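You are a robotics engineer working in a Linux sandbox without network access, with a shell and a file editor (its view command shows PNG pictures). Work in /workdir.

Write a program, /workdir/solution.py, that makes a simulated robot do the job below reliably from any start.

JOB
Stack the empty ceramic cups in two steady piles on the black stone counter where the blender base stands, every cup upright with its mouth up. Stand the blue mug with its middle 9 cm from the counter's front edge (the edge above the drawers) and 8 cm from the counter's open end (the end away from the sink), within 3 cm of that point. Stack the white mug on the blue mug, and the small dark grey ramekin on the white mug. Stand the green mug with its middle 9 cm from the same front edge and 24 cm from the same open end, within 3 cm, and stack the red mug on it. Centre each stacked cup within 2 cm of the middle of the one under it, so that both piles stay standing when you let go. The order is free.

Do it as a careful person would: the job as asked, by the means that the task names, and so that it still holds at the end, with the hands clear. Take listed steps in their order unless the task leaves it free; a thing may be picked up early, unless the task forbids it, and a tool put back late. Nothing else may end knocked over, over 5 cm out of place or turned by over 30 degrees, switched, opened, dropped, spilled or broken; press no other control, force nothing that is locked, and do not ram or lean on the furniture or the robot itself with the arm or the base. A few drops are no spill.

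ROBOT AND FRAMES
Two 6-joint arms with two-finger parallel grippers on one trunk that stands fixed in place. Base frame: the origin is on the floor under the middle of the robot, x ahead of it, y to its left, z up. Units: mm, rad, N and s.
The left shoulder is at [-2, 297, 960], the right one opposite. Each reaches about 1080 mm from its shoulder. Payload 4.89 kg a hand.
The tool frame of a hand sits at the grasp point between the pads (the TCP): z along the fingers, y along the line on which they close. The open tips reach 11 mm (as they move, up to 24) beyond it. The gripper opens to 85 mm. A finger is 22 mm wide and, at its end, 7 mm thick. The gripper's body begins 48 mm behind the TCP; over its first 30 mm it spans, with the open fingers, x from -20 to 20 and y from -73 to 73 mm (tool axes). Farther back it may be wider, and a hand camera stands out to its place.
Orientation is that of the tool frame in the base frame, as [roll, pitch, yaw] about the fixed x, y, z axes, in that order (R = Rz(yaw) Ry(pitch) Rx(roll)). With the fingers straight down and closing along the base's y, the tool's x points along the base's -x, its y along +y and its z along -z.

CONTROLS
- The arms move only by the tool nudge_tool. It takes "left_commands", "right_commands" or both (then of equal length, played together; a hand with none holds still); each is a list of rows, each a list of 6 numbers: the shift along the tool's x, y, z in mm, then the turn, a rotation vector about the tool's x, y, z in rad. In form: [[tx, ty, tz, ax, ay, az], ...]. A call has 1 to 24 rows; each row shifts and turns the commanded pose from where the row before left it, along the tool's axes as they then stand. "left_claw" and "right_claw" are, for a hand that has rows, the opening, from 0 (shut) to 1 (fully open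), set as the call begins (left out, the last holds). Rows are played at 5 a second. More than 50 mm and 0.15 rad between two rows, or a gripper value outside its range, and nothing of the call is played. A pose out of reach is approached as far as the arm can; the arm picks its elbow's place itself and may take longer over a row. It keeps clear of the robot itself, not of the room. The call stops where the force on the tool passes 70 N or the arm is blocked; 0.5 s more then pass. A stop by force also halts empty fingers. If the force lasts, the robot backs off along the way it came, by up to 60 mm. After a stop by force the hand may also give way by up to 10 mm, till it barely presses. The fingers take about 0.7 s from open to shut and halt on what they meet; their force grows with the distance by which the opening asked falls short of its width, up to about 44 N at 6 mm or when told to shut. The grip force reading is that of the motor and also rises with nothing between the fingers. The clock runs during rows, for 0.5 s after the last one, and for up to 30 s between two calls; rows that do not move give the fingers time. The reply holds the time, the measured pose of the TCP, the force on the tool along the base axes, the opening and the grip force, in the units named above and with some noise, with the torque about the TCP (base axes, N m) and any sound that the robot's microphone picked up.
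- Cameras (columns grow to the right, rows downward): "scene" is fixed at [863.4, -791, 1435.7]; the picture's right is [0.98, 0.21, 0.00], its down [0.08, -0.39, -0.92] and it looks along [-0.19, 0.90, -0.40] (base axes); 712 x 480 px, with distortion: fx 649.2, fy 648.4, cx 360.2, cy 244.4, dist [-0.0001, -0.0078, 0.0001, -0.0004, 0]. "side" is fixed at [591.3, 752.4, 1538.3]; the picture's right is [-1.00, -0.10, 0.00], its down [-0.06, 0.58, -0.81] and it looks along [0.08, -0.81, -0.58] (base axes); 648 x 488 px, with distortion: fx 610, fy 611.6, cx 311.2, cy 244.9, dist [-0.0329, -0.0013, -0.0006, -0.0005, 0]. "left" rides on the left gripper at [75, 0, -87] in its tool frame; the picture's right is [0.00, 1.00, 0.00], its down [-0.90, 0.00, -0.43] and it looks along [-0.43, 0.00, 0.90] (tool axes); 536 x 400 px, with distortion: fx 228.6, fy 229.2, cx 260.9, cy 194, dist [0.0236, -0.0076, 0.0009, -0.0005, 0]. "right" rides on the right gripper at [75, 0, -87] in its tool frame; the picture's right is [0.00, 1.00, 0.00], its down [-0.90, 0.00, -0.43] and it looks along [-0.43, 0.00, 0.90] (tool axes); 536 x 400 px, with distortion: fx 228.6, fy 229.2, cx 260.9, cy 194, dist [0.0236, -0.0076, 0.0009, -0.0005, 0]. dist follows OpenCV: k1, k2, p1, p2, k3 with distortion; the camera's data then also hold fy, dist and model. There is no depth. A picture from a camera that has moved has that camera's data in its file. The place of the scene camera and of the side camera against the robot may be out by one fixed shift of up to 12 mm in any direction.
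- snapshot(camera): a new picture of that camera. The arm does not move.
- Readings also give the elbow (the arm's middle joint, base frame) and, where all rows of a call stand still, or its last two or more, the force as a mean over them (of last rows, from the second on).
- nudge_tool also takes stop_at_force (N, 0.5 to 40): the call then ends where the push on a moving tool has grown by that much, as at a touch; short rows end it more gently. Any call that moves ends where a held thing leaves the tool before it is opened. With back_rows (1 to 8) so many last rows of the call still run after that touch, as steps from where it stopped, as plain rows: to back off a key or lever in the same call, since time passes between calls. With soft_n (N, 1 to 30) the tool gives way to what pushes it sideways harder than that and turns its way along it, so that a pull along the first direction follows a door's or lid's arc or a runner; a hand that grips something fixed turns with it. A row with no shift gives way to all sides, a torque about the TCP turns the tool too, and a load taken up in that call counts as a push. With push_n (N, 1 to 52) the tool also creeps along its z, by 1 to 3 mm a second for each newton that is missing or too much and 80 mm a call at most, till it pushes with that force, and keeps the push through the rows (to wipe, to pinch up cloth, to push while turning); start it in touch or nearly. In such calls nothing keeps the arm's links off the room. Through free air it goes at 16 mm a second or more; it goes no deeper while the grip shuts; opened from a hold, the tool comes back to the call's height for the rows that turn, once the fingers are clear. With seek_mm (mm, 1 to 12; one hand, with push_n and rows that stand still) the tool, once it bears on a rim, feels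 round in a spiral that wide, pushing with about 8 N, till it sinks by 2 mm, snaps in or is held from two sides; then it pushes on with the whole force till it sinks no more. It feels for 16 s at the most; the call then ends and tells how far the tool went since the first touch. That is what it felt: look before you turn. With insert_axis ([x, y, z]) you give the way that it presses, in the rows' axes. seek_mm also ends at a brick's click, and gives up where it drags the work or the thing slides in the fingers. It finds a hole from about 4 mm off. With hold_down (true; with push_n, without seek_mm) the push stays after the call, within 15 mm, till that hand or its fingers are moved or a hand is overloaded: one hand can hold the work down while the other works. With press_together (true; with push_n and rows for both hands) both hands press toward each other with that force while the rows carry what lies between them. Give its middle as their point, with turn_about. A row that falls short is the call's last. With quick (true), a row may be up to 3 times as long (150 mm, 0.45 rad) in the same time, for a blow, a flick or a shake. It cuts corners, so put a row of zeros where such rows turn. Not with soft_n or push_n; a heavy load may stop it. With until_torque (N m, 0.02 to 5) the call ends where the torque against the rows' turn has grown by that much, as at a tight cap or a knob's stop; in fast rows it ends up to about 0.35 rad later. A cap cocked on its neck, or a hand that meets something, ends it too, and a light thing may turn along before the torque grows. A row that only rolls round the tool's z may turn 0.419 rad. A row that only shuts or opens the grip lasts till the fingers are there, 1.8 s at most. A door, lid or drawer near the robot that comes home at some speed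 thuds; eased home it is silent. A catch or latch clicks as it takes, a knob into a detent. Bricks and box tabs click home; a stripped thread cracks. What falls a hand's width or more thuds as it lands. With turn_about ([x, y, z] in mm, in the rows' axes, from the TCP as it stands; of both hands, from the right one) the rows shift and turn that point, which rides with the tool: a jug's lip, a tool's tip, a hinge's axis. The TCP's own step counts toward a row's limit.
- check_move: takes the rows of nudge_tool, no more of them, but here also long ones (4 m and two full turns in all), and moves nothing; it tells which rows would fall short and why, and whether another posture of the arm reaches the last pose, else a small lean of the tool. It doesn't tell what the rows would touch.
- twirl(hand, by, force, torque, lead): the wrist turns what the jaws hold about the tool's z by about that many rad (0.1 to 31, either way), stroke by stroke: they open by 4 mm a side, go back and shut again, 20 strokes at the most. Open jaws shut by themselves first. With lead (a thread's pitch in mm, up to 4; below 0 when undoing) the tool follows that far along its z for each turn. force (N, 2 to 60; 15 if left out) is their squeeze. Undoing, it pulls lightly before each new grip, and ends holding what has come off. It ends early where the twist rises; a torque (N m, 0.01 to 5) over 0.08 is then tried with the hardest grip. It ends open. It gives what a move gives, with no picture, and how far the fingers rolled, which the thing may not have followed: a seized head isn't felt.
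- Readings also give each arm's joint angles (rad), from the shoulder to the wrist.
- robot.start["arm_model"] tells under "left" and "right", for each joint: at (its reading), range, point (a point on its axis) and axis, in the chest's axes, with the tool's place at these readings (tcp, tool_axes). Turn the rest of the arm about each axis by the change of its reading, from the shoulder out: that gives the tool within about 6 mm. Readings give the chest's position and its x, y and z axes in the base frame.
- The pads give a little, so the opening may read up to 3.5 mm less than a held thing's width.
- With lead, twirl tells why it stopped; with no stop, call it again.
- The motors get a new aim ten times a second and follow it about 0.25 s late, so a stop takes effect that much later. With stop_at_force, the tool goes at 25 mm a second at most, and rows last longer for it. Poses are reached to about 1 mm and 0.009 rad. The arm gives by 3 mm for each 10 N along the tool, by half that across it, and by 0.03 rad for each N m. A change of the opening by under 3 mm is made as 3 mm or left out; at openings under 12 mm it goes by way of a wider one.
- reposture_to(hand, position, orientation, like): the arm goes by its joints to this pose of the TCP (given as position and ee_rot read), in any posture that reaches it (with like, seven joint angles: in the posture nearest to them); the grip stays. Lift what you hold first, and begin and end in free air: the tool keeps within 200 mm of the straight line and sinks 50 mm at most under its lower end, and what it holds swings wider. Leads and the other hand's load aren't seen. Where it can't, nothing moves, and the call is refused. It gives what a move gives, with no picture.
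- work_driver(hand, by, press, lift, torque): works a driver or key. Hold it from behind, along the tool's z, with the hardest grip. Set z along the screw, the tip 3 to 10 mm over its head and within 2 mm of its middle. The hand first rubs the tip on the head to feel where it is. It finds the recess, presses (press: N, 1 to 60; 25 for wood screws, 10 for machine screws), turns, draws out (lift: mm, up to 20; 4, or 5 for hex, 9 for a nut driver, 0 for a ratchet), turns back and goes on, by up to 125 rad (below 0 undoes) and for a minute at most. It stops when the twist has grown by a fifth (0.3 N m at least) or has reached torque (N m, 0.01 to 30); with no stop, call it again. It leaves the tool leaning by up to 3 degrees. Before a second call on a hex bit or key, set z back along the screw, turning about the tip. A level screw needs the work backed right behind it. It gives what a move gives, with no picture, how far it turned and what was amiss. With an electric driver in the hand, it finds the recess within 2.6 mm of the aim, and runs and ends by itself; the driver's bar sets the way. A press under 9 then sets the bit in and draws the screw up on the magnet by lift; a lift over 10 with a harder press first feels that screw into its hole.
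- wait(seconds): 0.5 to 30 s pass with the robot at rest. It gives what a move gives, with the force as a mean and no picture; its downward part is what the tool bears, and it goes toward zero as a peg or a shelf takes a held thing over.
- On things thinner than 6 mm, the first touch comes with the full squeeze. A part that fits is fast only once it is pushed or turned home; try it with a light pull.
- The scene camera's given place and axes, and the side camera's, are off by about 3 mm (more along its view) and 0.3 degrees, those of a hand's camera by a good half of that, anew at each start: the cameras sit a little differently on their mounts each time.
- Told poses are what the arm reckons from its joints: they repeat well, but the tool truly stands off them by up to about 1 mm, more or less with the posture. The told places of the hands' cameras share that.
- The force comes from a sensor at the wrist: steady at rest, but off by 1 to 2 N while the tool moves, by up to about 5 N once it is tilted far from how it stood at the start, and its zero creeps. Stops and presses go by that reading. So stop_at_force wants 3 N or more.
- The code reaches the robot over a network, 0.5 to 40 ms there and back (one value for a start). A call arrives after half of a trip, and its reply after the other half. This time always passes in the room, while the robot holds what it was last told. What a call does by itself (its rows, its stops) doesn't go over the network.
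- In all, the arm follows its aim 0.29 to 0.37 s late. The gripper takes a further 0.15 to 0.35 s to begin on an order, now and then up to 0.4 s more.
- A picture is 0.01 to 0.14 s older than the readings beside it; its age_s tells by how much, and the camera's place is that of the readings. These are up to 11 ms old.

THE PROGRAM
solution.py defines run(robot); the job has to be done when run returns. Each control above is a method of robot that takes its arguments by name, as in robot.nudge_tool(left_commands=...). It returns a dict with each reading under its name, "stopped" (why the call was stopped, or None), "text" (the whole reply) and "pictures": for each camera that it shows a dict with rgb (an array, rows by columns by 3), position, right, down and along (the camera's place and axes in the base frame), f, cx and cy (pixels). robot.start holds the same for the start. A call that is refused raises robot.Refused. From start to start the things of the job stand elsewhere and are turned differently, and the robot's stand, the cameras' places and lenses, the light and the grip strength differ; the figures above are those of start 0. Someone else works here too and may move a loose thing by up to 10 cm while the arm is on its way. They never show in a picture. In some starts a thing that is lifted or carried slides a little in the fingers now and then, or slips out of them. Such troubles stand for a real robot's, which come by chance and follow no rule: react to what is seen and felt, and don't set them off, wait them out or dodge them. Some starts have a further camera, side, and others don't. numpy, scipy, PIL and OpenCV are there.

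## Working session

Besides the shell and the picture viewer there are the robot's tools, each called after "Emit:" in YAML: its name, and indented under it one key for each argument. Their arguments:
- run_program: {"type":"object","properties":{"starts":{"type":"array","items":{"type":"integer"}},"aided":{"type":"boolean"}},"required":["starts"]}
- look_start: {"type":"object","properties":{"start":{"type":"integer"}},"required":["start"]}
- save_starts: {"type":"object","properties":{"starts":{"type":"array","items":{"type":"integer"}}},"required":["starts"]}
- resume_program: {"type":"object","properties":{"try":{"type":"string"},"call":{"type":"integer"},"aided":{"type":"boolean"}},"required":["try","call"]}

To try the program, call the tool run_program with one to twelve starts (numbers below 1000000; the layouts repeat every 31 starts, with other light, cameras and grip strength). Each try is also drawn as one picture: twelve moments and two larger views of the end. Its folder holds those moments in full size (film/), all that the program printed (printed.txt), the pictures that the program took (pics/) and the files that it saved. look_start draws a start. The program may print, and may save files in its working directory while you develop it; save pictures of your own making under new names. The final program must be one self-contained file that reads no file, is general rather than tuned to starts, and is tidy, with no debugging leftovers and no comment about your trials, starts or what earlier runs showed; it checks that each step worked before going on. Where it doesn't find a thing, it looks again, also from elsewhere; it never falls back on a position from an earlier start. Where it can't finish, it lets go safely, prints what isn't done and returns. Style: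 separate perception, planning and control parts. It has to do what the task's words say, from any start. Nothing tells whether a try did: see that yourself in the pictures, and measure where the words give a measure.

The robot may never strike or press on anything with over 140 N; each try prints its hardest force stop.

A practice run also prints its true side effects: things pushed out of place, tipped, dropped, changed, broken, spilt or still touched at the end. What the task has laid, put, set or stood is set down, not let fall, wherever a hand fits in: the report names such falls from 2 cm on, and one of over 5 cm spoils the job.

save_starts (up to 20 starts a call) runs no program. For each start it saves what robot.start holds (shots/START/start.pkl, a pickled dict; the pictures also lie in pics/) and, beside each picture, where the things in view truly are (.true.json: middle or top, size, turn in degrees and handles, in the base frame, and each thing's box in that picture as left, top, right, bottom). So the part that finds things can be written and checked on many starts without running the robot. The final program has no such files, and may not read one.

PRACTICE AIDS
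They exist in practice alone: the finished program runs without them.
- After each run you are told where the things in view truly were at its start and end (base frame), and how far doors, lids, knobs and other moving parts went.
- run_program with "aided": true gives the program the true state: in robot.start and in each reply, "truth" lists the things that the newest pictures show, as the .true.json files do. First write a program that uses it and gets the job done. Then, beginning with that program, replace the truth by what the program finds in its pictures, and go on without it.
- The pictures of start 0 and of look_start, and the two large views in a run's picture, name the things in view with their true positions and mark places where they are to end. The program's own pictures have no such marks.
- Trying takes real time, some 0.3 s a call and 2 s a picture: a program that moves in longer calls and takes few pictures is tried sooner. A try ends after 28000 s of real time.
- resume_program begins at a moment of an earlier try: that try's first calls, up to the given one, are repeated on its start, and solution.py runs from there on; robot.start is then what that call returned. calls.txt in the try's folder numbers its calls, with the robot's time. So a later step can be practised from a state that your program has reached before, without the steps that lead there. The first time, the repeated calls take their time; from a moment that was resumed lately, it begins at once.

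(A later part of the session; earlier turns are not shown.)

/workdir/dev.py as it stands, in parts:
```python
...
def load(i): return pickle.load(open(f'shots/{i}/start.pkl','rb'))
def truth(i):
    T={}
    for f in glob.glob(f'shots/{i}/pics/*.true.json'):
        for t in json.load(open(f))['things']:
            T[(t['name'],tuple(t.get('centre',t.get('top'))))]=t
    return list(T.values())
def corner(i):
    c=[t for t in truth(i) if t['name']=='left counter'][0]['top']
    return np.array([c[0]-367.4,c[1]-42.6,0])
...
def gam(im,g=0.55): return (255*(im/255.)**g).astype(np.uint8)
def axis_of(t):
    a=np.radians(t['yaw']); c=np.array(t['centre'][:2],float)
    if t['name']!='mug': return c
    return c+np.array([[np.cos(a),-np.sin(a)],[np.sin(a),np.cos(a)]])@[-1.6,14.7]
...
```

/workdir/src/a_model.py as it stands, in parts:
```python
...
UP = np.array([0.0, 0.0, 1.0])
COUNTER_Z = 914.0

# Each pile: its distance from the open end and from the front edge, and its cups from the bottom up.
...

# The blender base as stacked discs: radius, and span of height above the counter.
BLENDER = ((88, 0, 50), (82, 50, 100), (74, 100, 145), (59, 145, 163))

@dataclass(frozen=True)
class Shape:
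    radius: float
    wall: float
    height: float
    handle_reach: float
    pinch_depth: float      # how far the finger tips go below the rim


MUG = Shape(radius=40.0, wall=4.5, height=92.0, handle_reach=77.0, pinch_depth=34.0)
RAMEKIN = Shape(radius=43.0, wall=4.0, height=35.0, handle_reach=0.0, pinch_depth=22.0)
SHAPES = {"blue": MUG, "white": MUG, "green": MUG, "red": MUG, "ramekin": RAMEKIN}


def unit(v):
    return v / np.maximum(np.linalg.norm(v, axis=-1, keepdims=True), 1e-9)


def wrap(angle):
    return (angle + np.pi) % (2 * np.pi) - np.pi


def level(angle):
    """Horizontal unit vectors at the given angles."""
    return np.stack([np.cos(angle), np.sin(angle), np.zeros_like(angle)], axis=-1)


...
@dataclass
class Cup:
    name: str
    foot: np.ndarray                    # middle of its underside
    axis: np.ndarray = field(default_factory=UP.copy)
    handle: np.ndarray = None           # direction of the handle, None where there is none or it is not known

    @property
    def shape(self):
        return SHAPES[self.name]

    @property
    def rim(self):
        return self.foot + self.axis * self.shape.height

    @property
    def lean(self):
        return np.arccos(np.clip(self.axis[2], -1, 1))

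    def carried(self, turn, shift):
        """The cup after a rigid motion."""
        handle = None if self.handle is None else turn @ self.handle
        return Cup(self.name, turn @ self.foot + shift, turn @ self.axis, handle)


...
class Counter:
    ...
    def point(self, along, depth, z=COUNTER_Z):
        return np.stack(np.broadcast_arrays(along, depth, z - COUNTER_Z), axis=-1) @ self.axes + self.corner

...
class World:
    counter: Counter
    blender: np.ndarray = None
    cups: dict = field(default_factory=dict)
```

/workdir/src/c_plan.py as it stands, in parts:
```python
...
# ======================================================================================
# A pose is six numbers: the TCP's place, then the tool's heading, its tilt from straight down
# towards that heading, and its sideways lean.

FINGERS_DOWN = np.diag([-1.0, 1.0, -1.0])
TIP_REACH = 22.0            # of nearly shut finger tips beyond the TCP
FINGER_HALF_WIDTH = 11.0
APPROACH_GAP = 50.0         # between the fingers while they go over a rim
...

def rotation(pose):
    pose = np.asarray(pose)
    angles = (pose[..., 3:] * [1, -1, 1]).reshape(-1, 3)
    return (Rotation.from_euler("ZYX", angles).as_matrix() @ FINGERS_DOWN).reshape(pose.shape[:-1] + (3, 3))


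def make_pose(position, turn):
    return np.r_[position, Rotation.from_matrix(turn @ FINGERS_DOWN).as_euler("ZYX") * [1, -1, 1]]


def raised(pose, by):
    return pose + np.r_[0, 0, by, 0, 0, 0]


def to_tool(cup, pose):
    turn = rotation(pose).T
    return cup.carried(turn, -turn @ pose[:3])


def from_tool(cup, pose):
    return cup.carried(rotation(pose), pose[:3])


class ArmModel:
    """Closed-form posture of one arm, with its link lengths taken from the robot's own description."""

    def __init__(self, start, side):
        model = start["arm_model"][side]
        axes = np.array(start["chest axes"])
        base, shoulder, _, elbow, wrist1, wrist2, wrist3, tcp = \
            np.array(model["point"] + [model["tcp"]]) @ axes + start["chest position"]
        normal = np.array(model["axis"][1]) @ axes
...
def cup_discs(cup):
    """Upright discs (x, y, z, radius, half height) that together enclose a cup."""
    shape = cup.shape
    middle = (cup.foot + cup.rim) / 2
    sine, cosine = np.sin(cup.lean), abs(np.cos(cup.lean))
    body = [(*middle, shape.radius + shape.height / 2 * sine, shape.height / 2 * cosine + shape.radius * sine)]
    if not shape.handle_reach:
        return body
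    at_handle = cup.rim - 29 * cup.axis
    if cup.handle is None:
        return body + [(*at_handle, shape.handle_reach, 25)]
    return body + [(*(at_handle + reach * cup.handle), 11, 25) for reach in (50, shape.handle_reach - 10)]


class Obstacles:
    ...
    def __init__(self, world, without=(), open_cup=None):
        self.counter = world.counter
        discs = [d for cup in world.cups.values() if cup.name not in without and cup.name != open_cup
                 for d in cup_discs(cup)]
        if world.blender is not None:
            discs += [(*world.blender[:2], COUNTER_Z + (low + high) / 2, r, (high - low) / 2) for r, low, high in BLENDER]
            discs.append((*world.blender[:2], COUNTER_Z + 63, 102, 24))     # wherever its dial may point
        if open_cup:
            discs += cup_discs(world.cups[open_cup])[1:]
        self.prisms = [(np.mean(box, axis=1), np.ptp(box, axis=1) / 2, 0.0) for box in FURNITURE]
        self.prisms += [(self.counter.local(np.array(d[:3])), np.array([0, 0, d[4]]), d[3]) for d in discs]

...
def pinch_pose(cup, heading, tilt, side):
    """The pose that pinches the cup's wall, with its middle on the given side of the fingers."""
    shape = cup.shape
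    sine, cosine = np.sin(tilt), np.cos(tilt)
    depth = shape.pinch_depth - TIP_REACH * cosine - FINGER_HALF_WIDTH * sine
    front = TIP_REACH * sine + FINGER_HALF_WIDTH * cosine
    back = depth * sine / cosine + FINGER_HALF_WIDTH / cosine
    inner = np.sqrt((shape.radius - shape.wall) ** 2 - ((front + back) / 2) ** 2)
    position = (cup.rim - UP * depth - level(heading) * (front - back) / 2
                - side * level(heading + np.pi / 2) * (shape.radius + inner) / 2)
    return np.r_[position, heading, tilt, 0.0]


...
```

View /workdir/v/a.png

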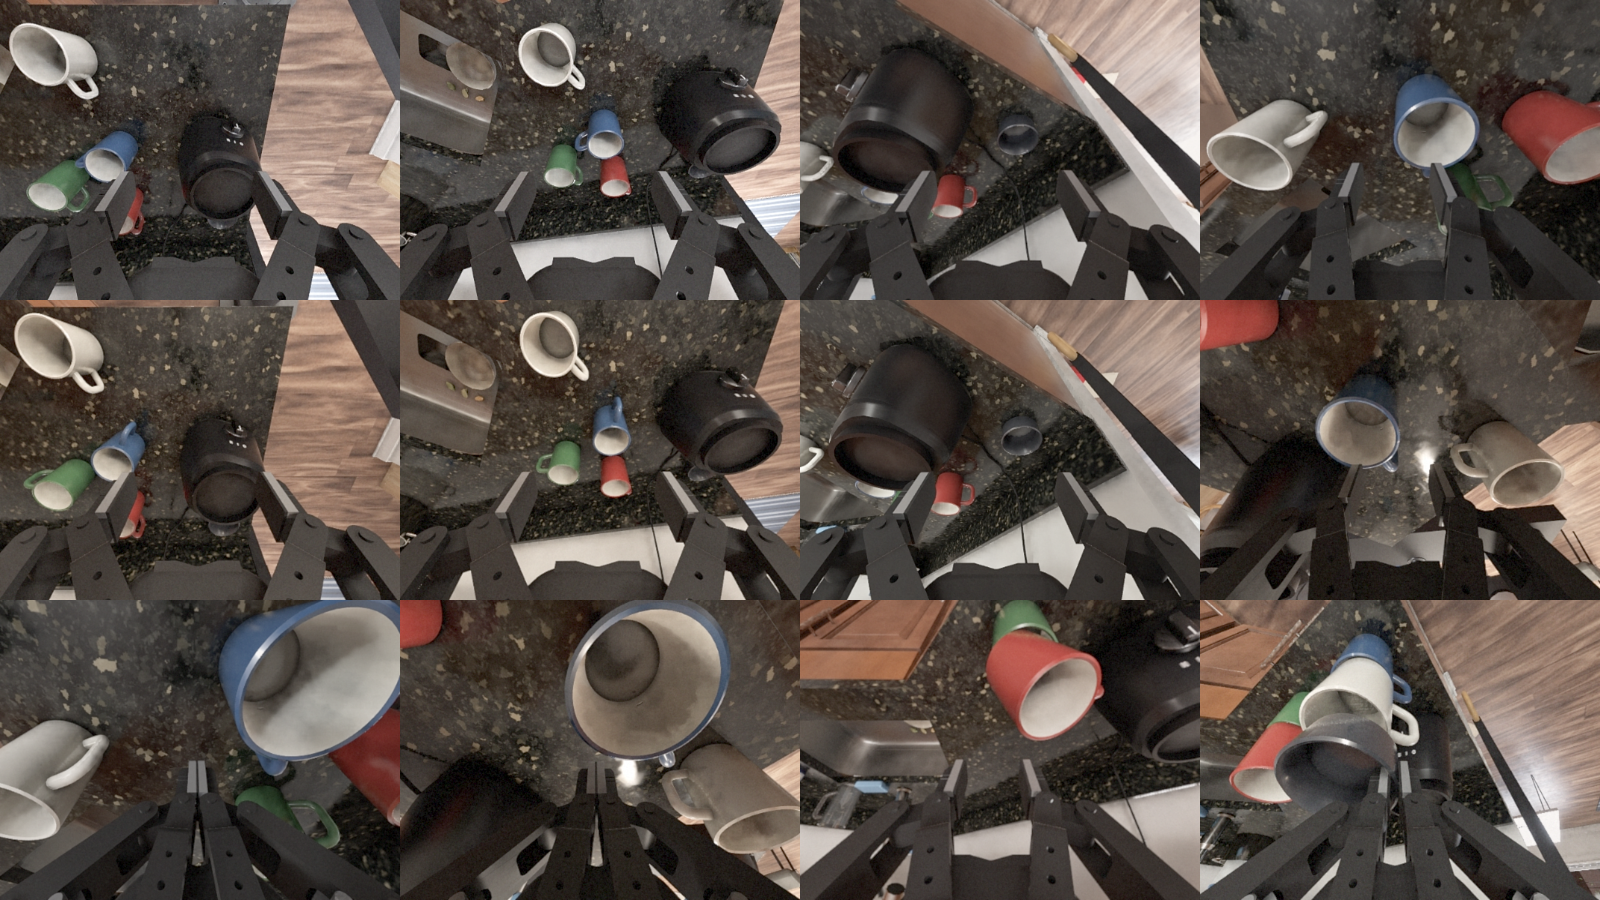

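```bash
cd /workdir; python3 -c "
from dev import *
def C(i,n,x,y,w,h,S):
    p=pickle.load(open(f'runs/004_start{i}/{n}.pkl','rb'))[0]
    return cv2.resize(gam(p['rgb'][y:y+h,x:x+w,::-1],0.7),None,fx=S,fy=S,interpolation=cv2.INTER_CUBIC)
a=[C(2,'red_over',230,20,225,300,2),C(2,'white_over',235,60,225,300,2),C(2,'ramekin_over',70,20,225,300,2),C(7,'blue_lift',285,0,225,300,2)]
cv2.imwrite('v/a.png',np.hstack(a))
"
```

```text
(no output)
```

View /workdir/v/a.png

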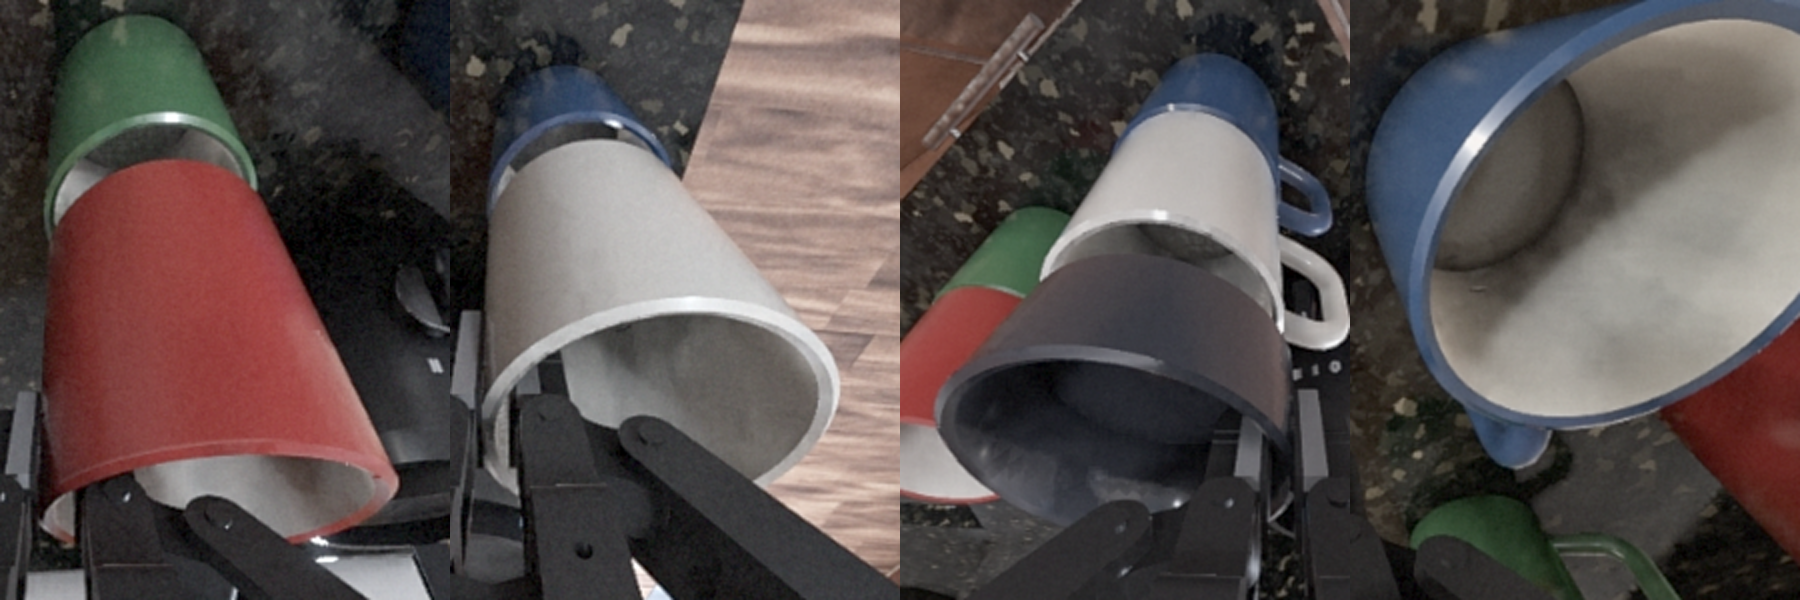

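```bash
cd /workdir; python3 - <<'E'
s=open('src/a_model.py').read()
a=s.index('# The blender base as stacked'); b=s.index('def unit(v)')
s=s[:a]+'''
@dataclass(frozen=True)
class Shape:
    """A round thing. Rings are rounded edges, each (radius, height, radius of the rounding)."""
    radius: float
    height: float
    rings: tuple            # its outside, from the foot up to the lip
    mouth: tuple            # the inner edge of the lip
    handle_reach: float = 0.0
    pinch_depth: float = 0.0        # how far the finger tips go below the rim


MUG = Shape(40.0, 92.0, ((34.0, 6.0, 6.0), (38.0, 90.0, 2.0)), (37.0, 90.5, 1.0), handle_reach=77.0, pinch_depth=34.0)
RAMEKIN = Shape(43.0, 35.0, ((36.0, 4.0, 4.0), (41.0, 33.0, 2.0)), (40.0, 33.5, 1.0), pinch_depth=22.0)
BLENDER = Shape(88.0, 162.0, ((79.0, 12.0, 6.0), (62.0, 130.0, 8.0), (55.0, 160.0, 2.0)), (52.0, 160.0, 2.0))
SHAPES = {"blue": MUG, "white": MUG, "green": MUG, "red": MUG, "ramekin": RAMEKIN, "blender": BLENDER}

# Discs that enclose the blender base and its dial, wherever that points: radius, and span of height.
BLENDER_DISCS = ((88, 0, 50), (102, 39, 87), (78, 87, 145), (59, 145, 163))


'''+s[b:]
s=s.replace('''class Cup:
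    name: str''','''class Cup:
    """Where a cup is. The blender base, being round and open at the top, is described the same way."""
    name: str''')
s=s.replace('''    blender: np.ndarray = None
''','')
s=s.replace('''@dataclass
class Counter:''','''def rotation(pose):
    """The tool's axes at a pose: the TCP's place, then the tool's heading, its tilt from straight down
    towards that heading, and its sideways lean."""
    pose = np.asarray(pose)
    angles = (pose[..., 3:] * [1, -1, 1]).reshape(-1, 3)
    return (Rotation.from_euler("ZYX", angles).as_matrix() @ FINGERS_DOWN).reshape(pose.shape[:-1] + (3, 3))


def make_pose(position, turn):
    return np.r_[position, Rotation.from_matrix(turn @ FINGERS_DOWN).as_euler("ZYX") * [1, -1, 1]]


def raised(pose, by):
    return pose + np.r_[0, 0, by, 0, 0, 0]


def to_tool(cup, pose):
    turn = rotation(pose).T
    return cup.carried(turn, -turn @ pose[:3])


def from_tool(cup, pose):
    return cup.carried(rotation(pose), pose[:3])


@dataclass
class Counter:''')
s=s.replace("COUNTER_Z = 914.0\n","FINGERS_DOWN = np.diag([-1.0, 1.0, -1.0])\nCOUNTER_Z = 914.0\n")
open('src/a_model.py','w').write(s)
s=open('src/c_plan.py').read()
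a=s.index('def rotation(pose)'); b=s.index('class ArmModel')
s=s[:a]+s[b:]
a=s.index('# A pose is six'); b=s.index('TIP_REACH =')
s=s[:a]+'\n'+s[b:]
a=s.index('        if world.blender is not None'); b=s.index('        if open_cup:')
s=s[:a]+s[b:]
s=s.replace('''    shape = cup.shape
    middle = (cup.foot''','''    shape = cup.shape
    if shape is BLENDER:
        return [(*(cup.foot + UP * (low + high) / 2), radius, (high - low) / 2) for radius, low, high in BLENDER_DISCS]
    middle = (cup.foot''')
s=s.replace("(shape.radius - shape.wall) ** 2","(shape.mouth[0] - shape.mouth[2]) ** 2")
open('src/c_plan.py','w').write(s)
E
cat > src/b_see.py <<'E'
# ======================================================================================
# Perception: the counter, the cups and the blender base in the hands' pictures
# ======================================================================================

def ramp(value, low, high):
    return np.clip((value - low) / (high - low), 0, 1)


def across(axis):
    """Two unit vectors square to an axis and to each other."""
    first = unit(np.cross(axis, [0.6, 0.8, 0.001]))
    return first, np.cross(axis, first)


def gripper_parts(gap):
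    """Convex parts of the gripper, as corner points in the tool frame."""
    half, tip = gap / 2, 24 - 13 * (gap / 85) ** 2
    parts = [[(x, y, z) for x in (-21, 21) for y in (-45, 45) for z in (-47, -80)]]
    for side in (-1, 1):
        pad = [(11.5, half - 1.5, tip), (11.5, half + 8.5, tip), (11.5, half - 1.5, tip - 40), (11.5, half + 8.5, tip - 40)]
        link = [(14, half - 1.5, tip - 35), (14, half + 14, tip - 35), (14, half - 1.5, tip - 75), (20, half + 12, tip - 41),
                (20, half + 20, tip - 41), (20, 56 + half * 0.45, -66), (20, 5, -75)]
        parts += [[(s * x, side * y, z) for x, y, z in part for s in (-1, 1)] for part in (pad, link)]
    return [np.array(part, float) for part in parts]


class View:
    """A picture from a hand's camera, with the hand's pose and opening when it was taken."""

    def __init__(self, picture, pose, gap):
        self.pose = pose
        self.eye = np.array(picture["position"], float)
        self.axes = unit(np.array([picture[key] for key in ("right", "down", "along")], float))
        self.focal = np.array([picture["f"], picture.get("fy", picture["f"])])
        self.centre = np.array([picture["cx"], picture["cy"]])
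        self.distortion = np.array(picture.get("dist", np.zeros(5)), float)
        self.image = cv2.GaussianBlur(picture["rgb"].astype(np.float32), (0, 0), 0.7)
        self.clear = np.zeros(self.image.shape[:2], np.uint8)
        self.clear[3:-3, 3:-3] = 1
        for part in gripper_parts(gap):
            self.blank(self.clear, part @ rotation(pose).T + pose[:3])

    def project(self, points):
        local = (points - self.eye) @ self.axes.T
        depth = np.maximum(local[..., 2], 0.3 * np.hypot(local[..., 0], local[..., 1]) + 1e-6)
        x, y = local[..., 0] / depth, local[..., 1] / depth
        k1, k2, p1, p2, k3 = self.distortion
        r2 = np.minimum(x * x + y * y, 2.5)
        radial = 1 + r2 * (k1 + r2 * (k2 + r2 * k3))
        bent = [x * radial + 2 * p1 * x * y + p2 * (r2 + 2 * x * x), y * radial + p1 * (r2 + 2 * y * y) + 2 * p2 * x * y]
        return np.stack(bent, axis=-1) * self.focal + self.centre

    def blank(self, mask, points):
        """Take a convex body, with a small margin, out of a mask."""
        hull = cv2.convexHull(np.round(self.project(points)).astype(np.int32))
        cv2.fillConvexPoly(mask, hull, 0)
        cv2.polylines(mask, [hull], True, 0, 5)

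    def unhidden(self, cup, others):
        """Mask of the pixels in which neither the gripper nor another thing is in front of the cup."""
        mask = self.clear.copy()
        distance = np.linalg.norm(cup.rim - self.eye)
        for other in others:
            if other.name != cup.name and np.linalg.norm(other.rim - self.eye) < distance:
                for part in convex_parts(other):
                    self.blank(mask, part)
        return mask

    @staticmethod
    def nearest(layer, pixels):
        columns = np.clip(np.round(pixels[..., 0]).astype(int), 0, layer.shape[1] - 1)
        rows = np.clip(np.round(pixels[..., 1]).astype(int), 0, layer.shape[0] - 1)
        return layer[rows, columns]

    @staticmethod
    def sample(layer, pixels):
        return cv2.remap(layer, pixels.astype(np.float32), None, cv2.INTER_LINEAR, borderMode=cv2.BORDER_REPLICATE)

    def image_normals(self, points, normals):
        """For points of an outline: pixels, outward directions in the picture, and pixels per mm outward."""
        pixels = self.project(points)
        tangent = unit(self.project(points + unit(np.cross(normals, points - self.eye))) - pixels)
        direction = np.stack([tangent[..., 1], -tangent[..., 0]], axis=-1)
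        scale = np.sum(direction * (self.project(points + normals) - pixels), axis=-1)
        return pixels, direction * np.sign(scale)[..., None], np.maximum(np.abs(scale), 1e-3)

    @cached_property
    def edge_field(self):
        """Edge direction at each pixel as a doubled-angle vector, near unit length at a clear edge."""
        dx, dy = (cv2.Scharr(self.image, -1, *order, scale=1 / 32) for order in ((1, 0), (0, 1)))
        noise = 0.6 + 0.025 * cv2.GaussianBlur(self.image.max(axis=2), (0, 0), 2)
        energy = np.mean(dx * dx + dy * dy, axis=2) + noise ** 2
        return np.dstack([np.mean(dx * dx - dy * dy, axis=2) / energy, np.mean(2 * dx * dy, axis=2) / energy])

    @cached_property
    def tints(self):
        """For each thing, how well each pixel's colour suits it, from 0 to 1."""
        red, green, blue = np.moveaxis(np.log(cv2.GaussianBlur(self.image, (0, 0), 1) + 6), 2, 0)
        light = (red + green + blue) / 3
        light -= np.percentile(light[self.clear > 0], 25)
        pale = 1 - ramp(np.ptp([red, green, blue], axis=0), 0.45, 0.7)
        return {"red": ramp(red - green - 0.8 * np.abs(green - blue), 0.3, 0.6),
                "green": ramp(green - np.maximum(red, blue), 0.1, 0.28),
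                "blue": ramp(np.minimum(blue - red, 2.5 * (blue - green)), 0.25, 0.55),
                "white": pale * ramp(light, 0.45, 0.85),
                "ramekin": pale * (1 - ramp(light, 1.0, 1.5)),
                "blender": 1 - ramp(light, 0.6, 1.1)}


def convex_parts(cup):
    """Points whose hulls enclose a thing's body and its handle."""
    first, second = across(cup.axis)
    angles = np.linspace(0, 2 * np.pi, 32, endpoint=False)[:, None]
    spokes = np.cos(angles) * first + np.sin(angles) * second
    parts = [np.vstack([cup.foot + (r + rounding) * spokes + (h + side * rounding / 2) * cup.axis
                        for r, h, rounding in cup.shape.rings for side in (-1, 1)])]
    if cup.handle is not None:
        sideways = np.cross(cup.axis, cup.handle)
        parts.append(np.array([cup.rim + r * cup.handle + s * sideways - d * cup.axis
                               for r in (38, cup.shape.handle_reach) for s in (-8, 8) for d in (2, 60)]))
    return parts


def outline(shape, feet, axes, eye, count):
    """Points on the edges that a round thing shows to an eye, for many places of it at once.

    Returns the points, the surface normals there, and whether each is on the outline at all."""
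    height = np.sum((eye - feet) * axes, axis=1, keepdims=True)
    offset = eye - feet - height * axes
    distance = np.linalg.norm(offset, axis=1, keepdims=True) + 1e-6
    angle = (np.arange(count) + 0.5) * 2 * np.pi / count * np.ones_like(height)
    pieces = []
    for (r, h, rounding), outward, end in ((shape.rings[0], 1, -1), (shape.rings[-1], 1, 1), (shape.mouth, -1, 0)):
        out, up = distance * np.cos(angle) - r, (height - h) * np.ones_like(angle)
        scale = outward * np.sign(up) / np.hypot(out, up)
        normal_out, normal_up = up * scale, -out * scale
        valid = normal_up * end > 0 if end else up > 6
        pieces.append((angle, r + rounding * normal_out, h + rounding * normal_up, normal_out, normal_up, valid))
    for (r0, h0, rounding0), (r1, h1, rounding1) in zip(shape.rings, shape.rings[1:]):
        r0, r1 = r0 + rounding0, r1 + rounding1
        normal_out, normal_up = unit(np.array([h1 - h0, r0 - r1]))
        cosine = (r0 + normal_up / normal_out * (h0 - height)) / distance
        share = np.linspace(0.1, 0.9, max(2, int(count * (h1 - h0) / shape.radius / 8))) * np.ones_like(height)
        for side in (-1, 1):
            pieces.append(np.broadcast_arrays(side * np.arccos(np.clip(cosine, -1, 1)), r0 + share * (r1 - r0),
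                                              h0 + share * (h1 - h0), normal_out, normal_up, np.abs(cosine) < 1))
    angle, r, h, normal_out, normal_up, valid = (np.hstack(column)[..., None] for column in zip(*pieces))
    first, axes = (offset / distance)[:, None], axes[:, None]
    spokes = np.cos(angle) * first + np.sin(angle) * np.cross(axes, first)
    return feet[:, None] + r * spokes + h * axes, normal_out * spokes + normal_up * axes, valid[..., 0]


def edge_offsets(view, pixels, directions, reach):
    """How far outward from each pixel the likeliest edge lies, and how clear it is (0 to 1)."""
    steps = np.arange(-reach - 1, reach + 1.01, 0.5)
    line = pixels[:, None] + steps[:, None] * directions[:, None]
    sideways = directions[:, None, ::-1] * [1, -1]
    profile = np.mean([view.sample(view.image, line + shift * sideways) for shift in (-2, -1, 0, 1, 2)], axis=0)
    slope = np.linalg.norm(profile[:, 2:] - profile[:, :-2], axis=2)
    clarity = slope / (slope + 1.5 + 0.06 * profile[:, 1:-1].max(axis=2))
    before, at, after = slope[:, :-2], slope[:, 1:-1], slope[:, 2:]
    merit = ((at >= before) & (at > after)) * clarity[:, 1:-1] ** 2 * np.exp(-0.5 * (steps[2:-2] / reach) ** 2)
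    best = np.arange(len(pixels)), merit.argmax(axis=1)
    fine = 0.25 * (after[best] - before[best]) / np.maximum(2 * at[best] - before[best] - after[best], 1e-6)
    return steps[2:-2][best[1]] + np.clip(fine, -0.25, 0.25), clarity[:, 1:-1][best] * (merit[best] > 0)


def refine(view, mask, cup, slack):
    """Fit a thing's outline to the picture's edges.

    `slack` is how far it may be from where it is given: sideways, in height, and in lean.
    Returns the fitted thing and the share of its visible outline that lies on an edge."""
    start, agreement = cup, 0.0
    stiffness = 1 / np.array(slack)[[0, 0, 1, 2, 2, 2]] ** 2
    for reach in (6, 5, 4, 3, 2.5, 2, 2, 2):
        points, normals, valid = (a[0] for a in outline(cup.shape, cup.foot[None], cup.axis[None], view.eye, 90))
        pixels, directions, scale = view.image_normals(points, normals)
        seen = valid & (view.nearest(mask, pixels) > 0)
        if seen.sum() < 25:
            return cup, 0.0
        points, normals, scale = points[seen], normals[seen], scale[seen]
        offsets, clarity = edge_offsets(view, pixels[seen], directions[seen], reach)
        jacobian = np.c_[normals, np.cross(points - cup.foot, normals)] * scale[:, None]
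        drift = np.r_[cup.foot - start.foot, np.cross(start.axis, cup.axis)]
        step = np.zeros(6)
        for width in (reach, reach / 2, reach / 4):
            weight = clarity ** 2 / (1 + ((offsets - jacobian @ step) / width) ** 2) ** 2
            step = np.linalg.solve(jacobian.T @ (weight[:, None] * jacobian) + np.diag(stiffness),
                                   jacobian.T @ (weight * offsets) - stiffness * drift)
        turn = Rotation.from_rotvec(step[3:] - cup.axis * (step[3:] @ cup.axis)).as_matrix()
        cup = cup.carried(turn, cup.foot + step[:3] - turn @ cup.foot)
        agreement = np.mean((np.abs(offsets - jacobian @ step) < 1.0) * ramp(clarity, 0.25, 0.45))
    return cup, agreement


E
sed -i 's/^from dataclasses import.*/&\nfrom functools import cached_property/' src/a_model.py
cat > lab.py <<'E'
import sys,time,os
exec(''.join(open(f'/workdir/src/{n}.py').read() for n in ['a_model','b_see','c_plan']))
from dev import *
np.set_printoptions(precision=2,suppress=True,linewidth=200)
def world_of(i):
    T=truth(i); c=corner(i)+UP*914; W=World(Counter(c,U))
    mugs=[t for t in T if t['name']=='mug']
    for n,uv in dict(white=(407,120),blue=(332,276),red=(347,445),green=(501,366)).items():
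        t=min(mugs,key=lambda t:np.linalg.norm(W.counter.local(np.array(t['centre'],float))[:2]-uv))
        W.cups[n]=Cup(n,np.r_[axis_of(t),914],handle=level(np.radians(t['yaw']-60)))
    t=[t for t in T if t['name']=='ramekin'][0]; W.cups['ramekin']=Cup('ramekin',np.r_[axis_of(t),914])
    W.cups['blender']=Cup('blender',W.counter.point(119.6,289.4))
    return W
def getview(run,name):
    p,pose,T,gap=pickle.load(open(f'/workdir/runs/{run}/{name}.pkl','rb')); v=View(p,pose,gap); v.T=T; v.p=p; return v
def true_near(v,foot,kind):
    T=[t for t in v.T if t['name']==kind]
    f=lambda t:np.r_[axis_of(t),t['centre'][2]-t['size'][2]/2]
    t=min(T,key=lambda t:np.linalg.norm(f(t)-foot)); return f(t),t
def show(v,cups=(),mask=None,S=1,g=0.65):
    im=gam(np.clip(v.image,0,255)[:,:,::-1],g).copy()
    m=v.clear if mask is None else mask
    im[m==0]=im[m==0]*0.7+np.array([60,0,60])
    im=cv2.resize(im,None,fx=S,fy=S,interpolation=cv2.INTER_CUBIC)
    for c in cups:
        if c is None: continue
        P,N,ok=outline(c.shape,c.foot[None],c.axis[None],v.eye,60)
        for q in (v.project(P[ok])+.5)*S-.5: cv2.circle(im,(int(round(q[0])),int(round(q[1]))),1 if S>1 else 0,(0,255,255),-1)
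        if c.handle is not None:
            q=v.project(np.array([c.rim-8*c.axis+r*c.handle for r in (40,70)]))*S; cv2.line(im,tuple(q[0].astype(int)),tuple(q[1].astype(int)),(255,255,0),1)
    return im
def sheet(ims,cols,name='/workdir/v/a.png'):
    ims=list(ims)+[np.zeros_like(ims[0])]*(-len(ims)%cols)
    cv2.imwrite(name,np.vstack([np.hstack(ims[r:r+cols]) for r in range(0,len(ims),cols)]))
E
cat > t1.py <<'E'
from lab import *
ims=[]
W=world_of(2)
for n in ['survey1','survey2','white_hover','red_lift','white_lift','ramekin_lift']:
    v=getview('004_start2',n); out=[]
    for c in (W.cups.values() if 'survey' in n else [W.cups[n.split('_')[0]]]):
        if 'lift' in n: c=replace(c,foot=c.foot+UP*21)
        m=v.unhidden(c,W.cups.values()) if 'survey' in n else v.clear
        f,a=refine(v,m,c,(10,10,.2) if 'lift' in n else (10,.01,.001)); out.append(f); print(n,c.name,f.foot-c.foot,np.degrees(f.lean).round(1),round(a,2))
    ims.append(show(v,out))
sheet(ims,3)
E
python3 t1.py
```

```text
survey1 white [ 3.99 -1.6  -0.  ] 0.0 0.67
survey1 blue [ 3.86 -1.77  0.  ] 0.0 0.68
survey1 red [ 3.73 -2.92  0.  ] 0.0 0.61
survey1 green [ 3.96 -1.69  0.  ] 0.0 0.68
survey1 ramekin [ 4.23 -7.16 -0.  ] 0.0 0.55
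survey1 blender [ 2.93 -5.77 -0.  ] 0.0 0.42
survey2 white [ 2.03 -2.44  0.  ] 0.0 0.67
survey2 blue [ 3.14 -6.99  0.  ] 0.0 0.64
survey2 red [-0.21 -2.91 -0.  ] 0.0 0.66
survey2 green [0. 0. 0.] 0.0 0.0
survey2 ramekin [-0.32  0.86  0.  ] 0.0 0.62
survey2 blender [-1.04 -1.97  0.  ] 0.0 0.53
white_hover white [ 4.07  0.92 -0.  ] 0.0 0.74
red_lift red [ 1.12 -0.27  2.76] 2.2 0.69
white_lift white [ 0.65 -1.75  2.99] 0.5 0.64
ramekin_lift ramekin [-7.8   5.49  6.11] 5.4 0.65
```

View /workdir/v/a.png

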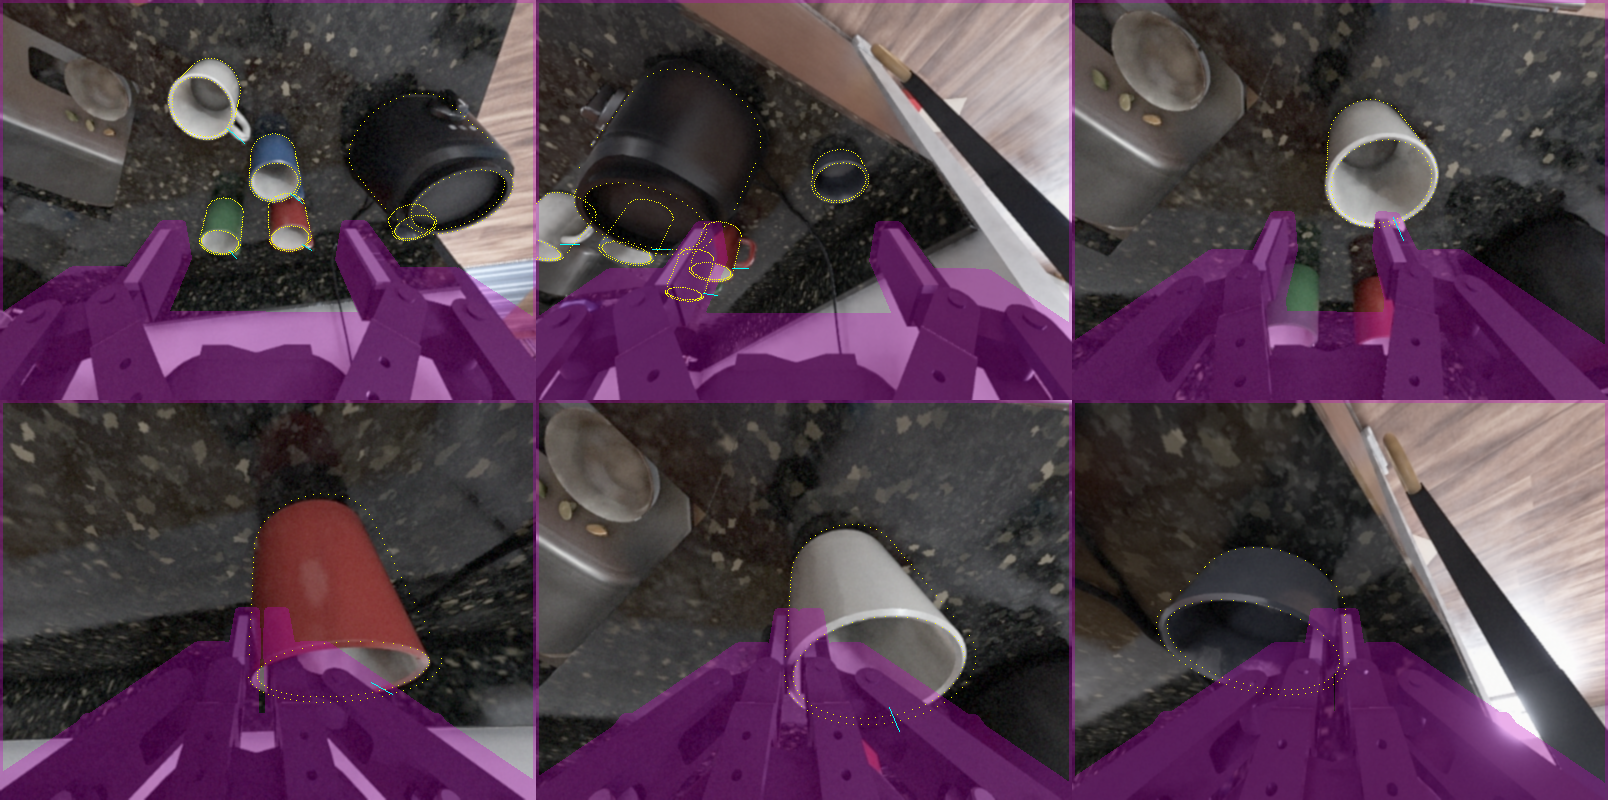

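```bash
cd /workdir; cat > calib.py <<'E'
from lab import *
import lab
from scipy.optimize import least_squares
kind=sys.argv[1]
names={'mug':['blue','white','green','red'],'ramekin':['ramekin'],'blender':['blender']}[kind]
X0={'mug':[33,5,5,38.2,70,38,90,2,37,90.5,1],'ramekin':[36,4,4,41,20,41,33,2,40,33.5,1],'blender':[79,12,6,70,130,55,160,2,52,160,2]}[kind]
if len(sys.argv)>2: X0=eval(sys.argv[2])
base=SHAPES[names[0]]
def shape(x): return replace(base,rings=((x[0],x[1],x[2]),(x[3],x[4],0.),(x[5],x[6],x[7])),mouth=(x[8],x[9],x[10]))
obs=[]
for i in range(1,9):
    W=world_of(i)
    for pic in ['edge','survey1','survey2']+[n+s for n in names for s in('_hover','_lift','_over') if n!='blender']:
        v=getview(f'004_start{i}',pic)
        cs=[W.cups[n] for n in names] if '_' not in pic else [W.cups[pic.split('_')[0]]]
        if kind=='mug' and pic=='survey2' or kind=='ramekin' and pic in('edge','survey1'): continue
        for c in cs:
            free='lift' in pic or 'over' == pic[-4:] and 'hover' not in pic
            if free:
                if i in(7,8) and c.name=='blue': continue
                f,t=true_near(v,v.pose[:3]-UP*(c.shape.height-10),kind)
                if t['tilt']>4: continue
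                c=Cup(c.name,f); m=v.clear
            else: m=v.unhidden(c,W.cups.values() if '_' not in pic else [])
            obs.append([v,m,c,free,c,i,pic])
x=np.array(X0,float)
for it in range(7):
    sh=shape(x)
    for n in names: SHAPES[n]=sh
    H=np.zeros((11,11));g=np.zeros(11);ag=[];dz=[];R=[]
    for o in obs:
        v,m,c,free,c0,i,pic=o
        c,a=refine(v,m,c,(10,10,.1)); ag.append(a)
        if a<.45: continue
        o[2]=c
        P,N,ok=(a[0] for a in outline(sh,c.foot[None],c.axis[None],v.eye,90)); px,d,sc=v.image_normals(P,N); ok=ok&(v.nearest(m,px)>0)
        off,cl=edge_offsets(v,px[ok],d[ok],2.5); w=cl**2/(1+(off/.9)**2)**2
        Js=np.array([np.sum((outline(shape(x+e*.01),c.foot[None],c.axis[None],v.eye,90)[0][0]-P)*N,1)[ok]/.01*sc[ok] for e in np.eye(11)]).T
        Jp=np.c_[N[ok],np.cross(P[ok]-c.foot,N[ok])]*sc[ok,None]
        st=1/np.array([.6,.6,.6,.02 if free else .002,.02 if free else .002,.002])**2*1.0
        st[:3]=1/np.array([2.,2,2])**2*4
        dr=np.r_[c.foot-c0.foot,np.cross(UP,c.axis)]
        A=Jp.T@(w[:,None]*Jp)+np.diag(st);B=Jp.T@(w[:,None]*Js);bp=Jp.T@(w*off)-st*dr
        H+=Js.T@(w[:,None]*Js)-B.T@np.linalg.solve(A,B); g+=Js.T@(w*off)-B.T@np.linalg.solve(A,bp)
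        dz.append([*(c.foot-c0.foot),(c.foot-c0.foot)@unit(c.rim-v.eye),np.degrees(c.lean)]); R.append(np.sqrt(np.sum(w*off**2)/w.sum()))
    lam=np.ones(11)*3; lam[4]=30
    x=x+np.linalg.solve(H+np.diag(lam),g); x[[2,7,10]]=np.maximum(x[[2,7,10]],0)
    print(it,x.round(2).tolist(),'ag',np.mean(ag).round(2),len(dz),'rms',np.mean(R).round(2),np.mean(dz,0),np.std(dz,0))
E
python3 calib.py mug & python3 calib.py ramekin > r.txt; wait; cat r.txt; python3 calib.py blender
```

```text
0 [33.15, 4.94, 4.55, 38.61, 70.08, 38.12, 90.44, 1.85, 36.22, 91.03, 0.27] ag 0.79 154 rms 0.33 [ 0.96 -0.32  0.73 -0.24  1.  ] [1.79 1.5  1.72 1.85 0.84]
1 [33.59, 4.69, 3.97, 38.88, 70.13, 38.26, 90.64, 1.63, 35.96, 91.23, 0.1] ag 0.85 154 rms 0.3 [ 0.88 -0.39  0.23 -0.    0.99] [1.82 1.52 1.7  1.86 0.8 ]
2 [34.07, 4.45, 3.42, 39.02, 70.15, 38.29, 90.66, 1.58, 35.89, 91.25, 0.06] ag 0.86 154 rms 0.28 [ 0.92 -0.36  0.07  0.11  1.  ] [1.82 1.47 1.75 1.92 0.84]
3 [34.56, 4.26, 2.9, 39.09, 70.17, 38.31, 90.67, 1.55, 35.87, 91.25, 0.05] ag 0.86 154 rms 0.27 [ 0.95 -0.34  0.05  0.15  1.  ] [1.84 1.46 1.82 2.   0.86]
4 [35.01, 4.11, 2.43, 39.12, 70.18, 38.33, 90.67, 1.53, 35.86, 91.26, 0.05] ag 0.86 154 rms 0.27 [ 0.96 -0.33  0.04  0.16  0.99] [1.86 1.46 1.84 2.05 0.86]
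5 [35.42, 3.99, 2.01, 39.14, 70.19, 38.34, 90.67, 1.52, 35.87, 91.26, 0.05] ag 0.87 154 rms 0.27 [ 0.96 -0.33  0.04  0.16  0.99] [1.86 1.46 1.85 2.07 0.87]
6 [35.77, 3.89, 1.65, 39.14, 70.2, 38.35, 90.67, 1.52, 35.88, 91.26, 0.06] ag 0.86 154 rms 0.27 [ 0.96 -0.33  0.03  0.17  0.99] [1.87 1.46 1.86 2.08 0.87]
0 [36.06, 2.88, 4.55, 41.87, 19.99, 41.48, 33.33, 2.39, 41.35, 33.91, 1.18] ag 0.67 29 rms 0.42 [-3.59 -0.05  3.87 -5.56  2.43] [2.54 2.83 2.79 3.45 1.58]
1 [36.17, 2.3, 4.6, 42.07, 19.98, 41.66, 33.61, 2.37, 42.59, 34.45, 1.8] ag 0.7 30 rms 0.4 [-1.62 -0.05  2.18 -2.94  2.97] [2.38 2.76 2.81 3.29 1.62]
2 [36.16, 1.8, 4.47, 41.98, 19.98, 41.75, 33.81, 2.09, 43.29, 34.7, 2.27] ag 0.72 30 rms 0.39 [-0.08  0.03  0.65 -0.72  2.81] [1.98 2.23 2.23 2.44 1.6 ]
3 [36.23, 1.57, 4.3, 41.86, 19.98, 41.74, 33.94, 1.91, 43.7, 34.93, 2.55] ag 0.74 30 rms 0.39 [ 0.35  0.02  0.29 -0.13  2.67] [2.12 2.01 2.16 2.51 1.59]
4 [36.34, 1.34, 4.12, 41.83, 19.98, 41.65, 33.96, 1.92, 43.9, 35.17, 2.59] ag 0.76 30 rms 0.38 [ 0.23 -0.12  0.41 -0.28  2.65] [1.99 1.88 1.8  2.14 1.66]
5 [36.49, 1.2, 3.98, 41.81, 19.98, 41.45, 33.87, 2.11, 43.81, 35.46, 2.39] ag 0.78 30 rms 0.38 [ 0.21 -0.07  0.5  -0.37  2.58] [1.91 1.87 1.67 1.95 1.79]
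6 [36.63, 1.02, 3.79, 41.79, 19.98, 41.3, 33.68, 2.27, 43.66, 35.59, 2.18] ag 0.81 30 rms 0.37 [ 0.36 -0.05  0.23 -0.07  2.59] [1.85 1.79 1.57 1.77 1.81]
0 [81.16, 11.08, 8.54, 72.51, 130.04, 56.66, 159.63, 2.83, 52.4, 159.78, 0.06] ag 0.59 24 rms 0.46 [ -3.6   -4.69   7.98 -12.54   1.78] [4.38 8.03 3.76 4.52 0.94]
1 [82.43, 9.67, 10.22, 73.65, 130.06, 57.89, 158.62, 2.88, 53.57, 160.32, 0.61] ag 0.59 24 rms 0.45 [-2.14 -3.7   3.58 -8.33  1.64] [4.   6.98 2.22 2.86 1.  ]
2 [83.0, 9.42, 10.97, 73.79, 130.06, 58.55, 157.46, 2.75, 53.7, 160.18, 0.67] ag 0.6 24 rms 0.47 [-0.39 -0.88  0.36 -2.52  1.53] [3.35 4.87 2.57 3.8  0.92]
3 [83.26, 10.17, 11.34, 73.63, 130.08, 58.87, 156.54, 2.8, 52.49, 159.97, 0.0] ag 0.62 24 rms 0.47 [ 0.48  1.04 -0.03 -0.27  1.6 ] [3.31 4.04 3.03 3.8  0.81]
4 [83.29, 10.81, 11.49, 73.53, 130.1, 59.14, 155.83, 3.06, 51.04, 159.65, 0.0] ag 0.63 24 rms 0.46 [1.03 1.35 0.13 0.43 1.61] [3.22 3.79 2.74 3.61 0.73]
5 [82.97, 11.27, 11.41, 73.9, 130.13, 59.52, 155.58, 3.49, 49.93, 159.29, 0.0] ag 0.59 24 rms 0.46 [2.16 1.5  1.6  0.2  2.05] [3.44 4.24 2.48 3.54 1.11]
6 [82.38, 11.9, 11.32, 74.5, 130.14, 60.28, 155.1, 4.04, 49.76, 158.65, 0.0] ag 0.58 22 rms 0.46 [2.67 2.27 2.06 0.29 2.54] [2.53 4.22 2.68 2.1  1.53]
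```

```bash
cd /workdir; sed -i 's/lam=np.ones(11)\*3;/lam=np.ones(11)*.5;/' calib.py; python3 calib.py mug "[36.5,3.6,0.9,39.2,70,39.3,90.7,0.6,35.87,91.26,0.05]" | tail -2 & python3 calib.py ramekin "[39,2,1.5,41.9,20,42.5,33.7,0.8,39.2,34.3,0.1]" > r.txt; wait; tail -2 r.txt
cat > t1.py <<'E'
from lab import *
SHAPES['ramekin']=replace(RAMEKIN,rings=((39,2,1.5),(42.5,33.7,.8)),mouth=(39.2,34.3,0.1))
ims=[]
for i,n in [(2,'ramekin_hover'),(5,'ramekin_hover'),(3,'ramekin_lift'),(6,'ramekin_over')]:
    v=getview(f'004_start{i}',n); f,t=true_near(v,v.pose[:3],'ramekin'); c,a=refine(v,v.clear,Cup('ramekin',f),(3,3,.1)); print(c.foot-f,np.degrees(c.lean),t['tilt'],a)
    q=v.project(c.rim-10*UP).astype(int); q[0]+=0
    for cs in ([],[c]):
        v2=show(v,cs,np.ones_like(v.clear),S=3,g=.5); ims.append(v2[max(0,q[1]*3-260):max(0,q[1]*3-260)+440,max(0,q[0]*3-230):max(0,q[0]*3-230)+460])
sheet(ims[::2]+ims[1::2],4)
E
python3 t1.py
```

```text
5 [37.77, 3.44, 0.0, 39.12, 70.08, 38.28, 90.67, 1.57, 35.85, 91.29, 0.06] ag 0.87 154 rms 0.27 [ 1.3  -0.17 -0.09  0.57  1.  ] [1.89 1.46 1.88 2.14 0.93]
6 [37.7, 3.47, 0.0, 39.12, 70.1, 38.24, 90.65, 1.61, 35.83, 91.28, 0.04] ag 0.87 154 rms 0.28 [ 1.43 -0.1  -0.16  0.75  1.03] [1.9  1.46 1.9  2.16 0.94]
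5 [39.75, -0.21, 0.53, 41.78, 20.0, 40.98, 33.72, 2.52, 43.35, 35.93, 2.01] ag 0.83 30 rms 0.33 [ 0.28  0.03  0.24 -0.14  2.19] [1.74 1.73 1.52 1.5  1.76]
6 [40.05, -0.36, 0.21, 41.74, 20.01, 40.72, 33.63, 2.75, 42.97, 36.07, 1.61] ag 0.83 30 rms 0.34 [ 0.37 -0.04  0.18 -0.02  2.18] [1.76 1.72 1.5  1.53 1.73]
[-1.68 -1.6   1.62] 2.3601801324368665 0 0.78341085
[ 1.44 -0.37 -2.14] 1.8777280280698394 0 0.703948
[-1.65  0.64  0.27] 3.4939977708548784 4 0.6795465
[-1.74 -2.99  3.59] 2.4625222022332283 4 0.6839752
```

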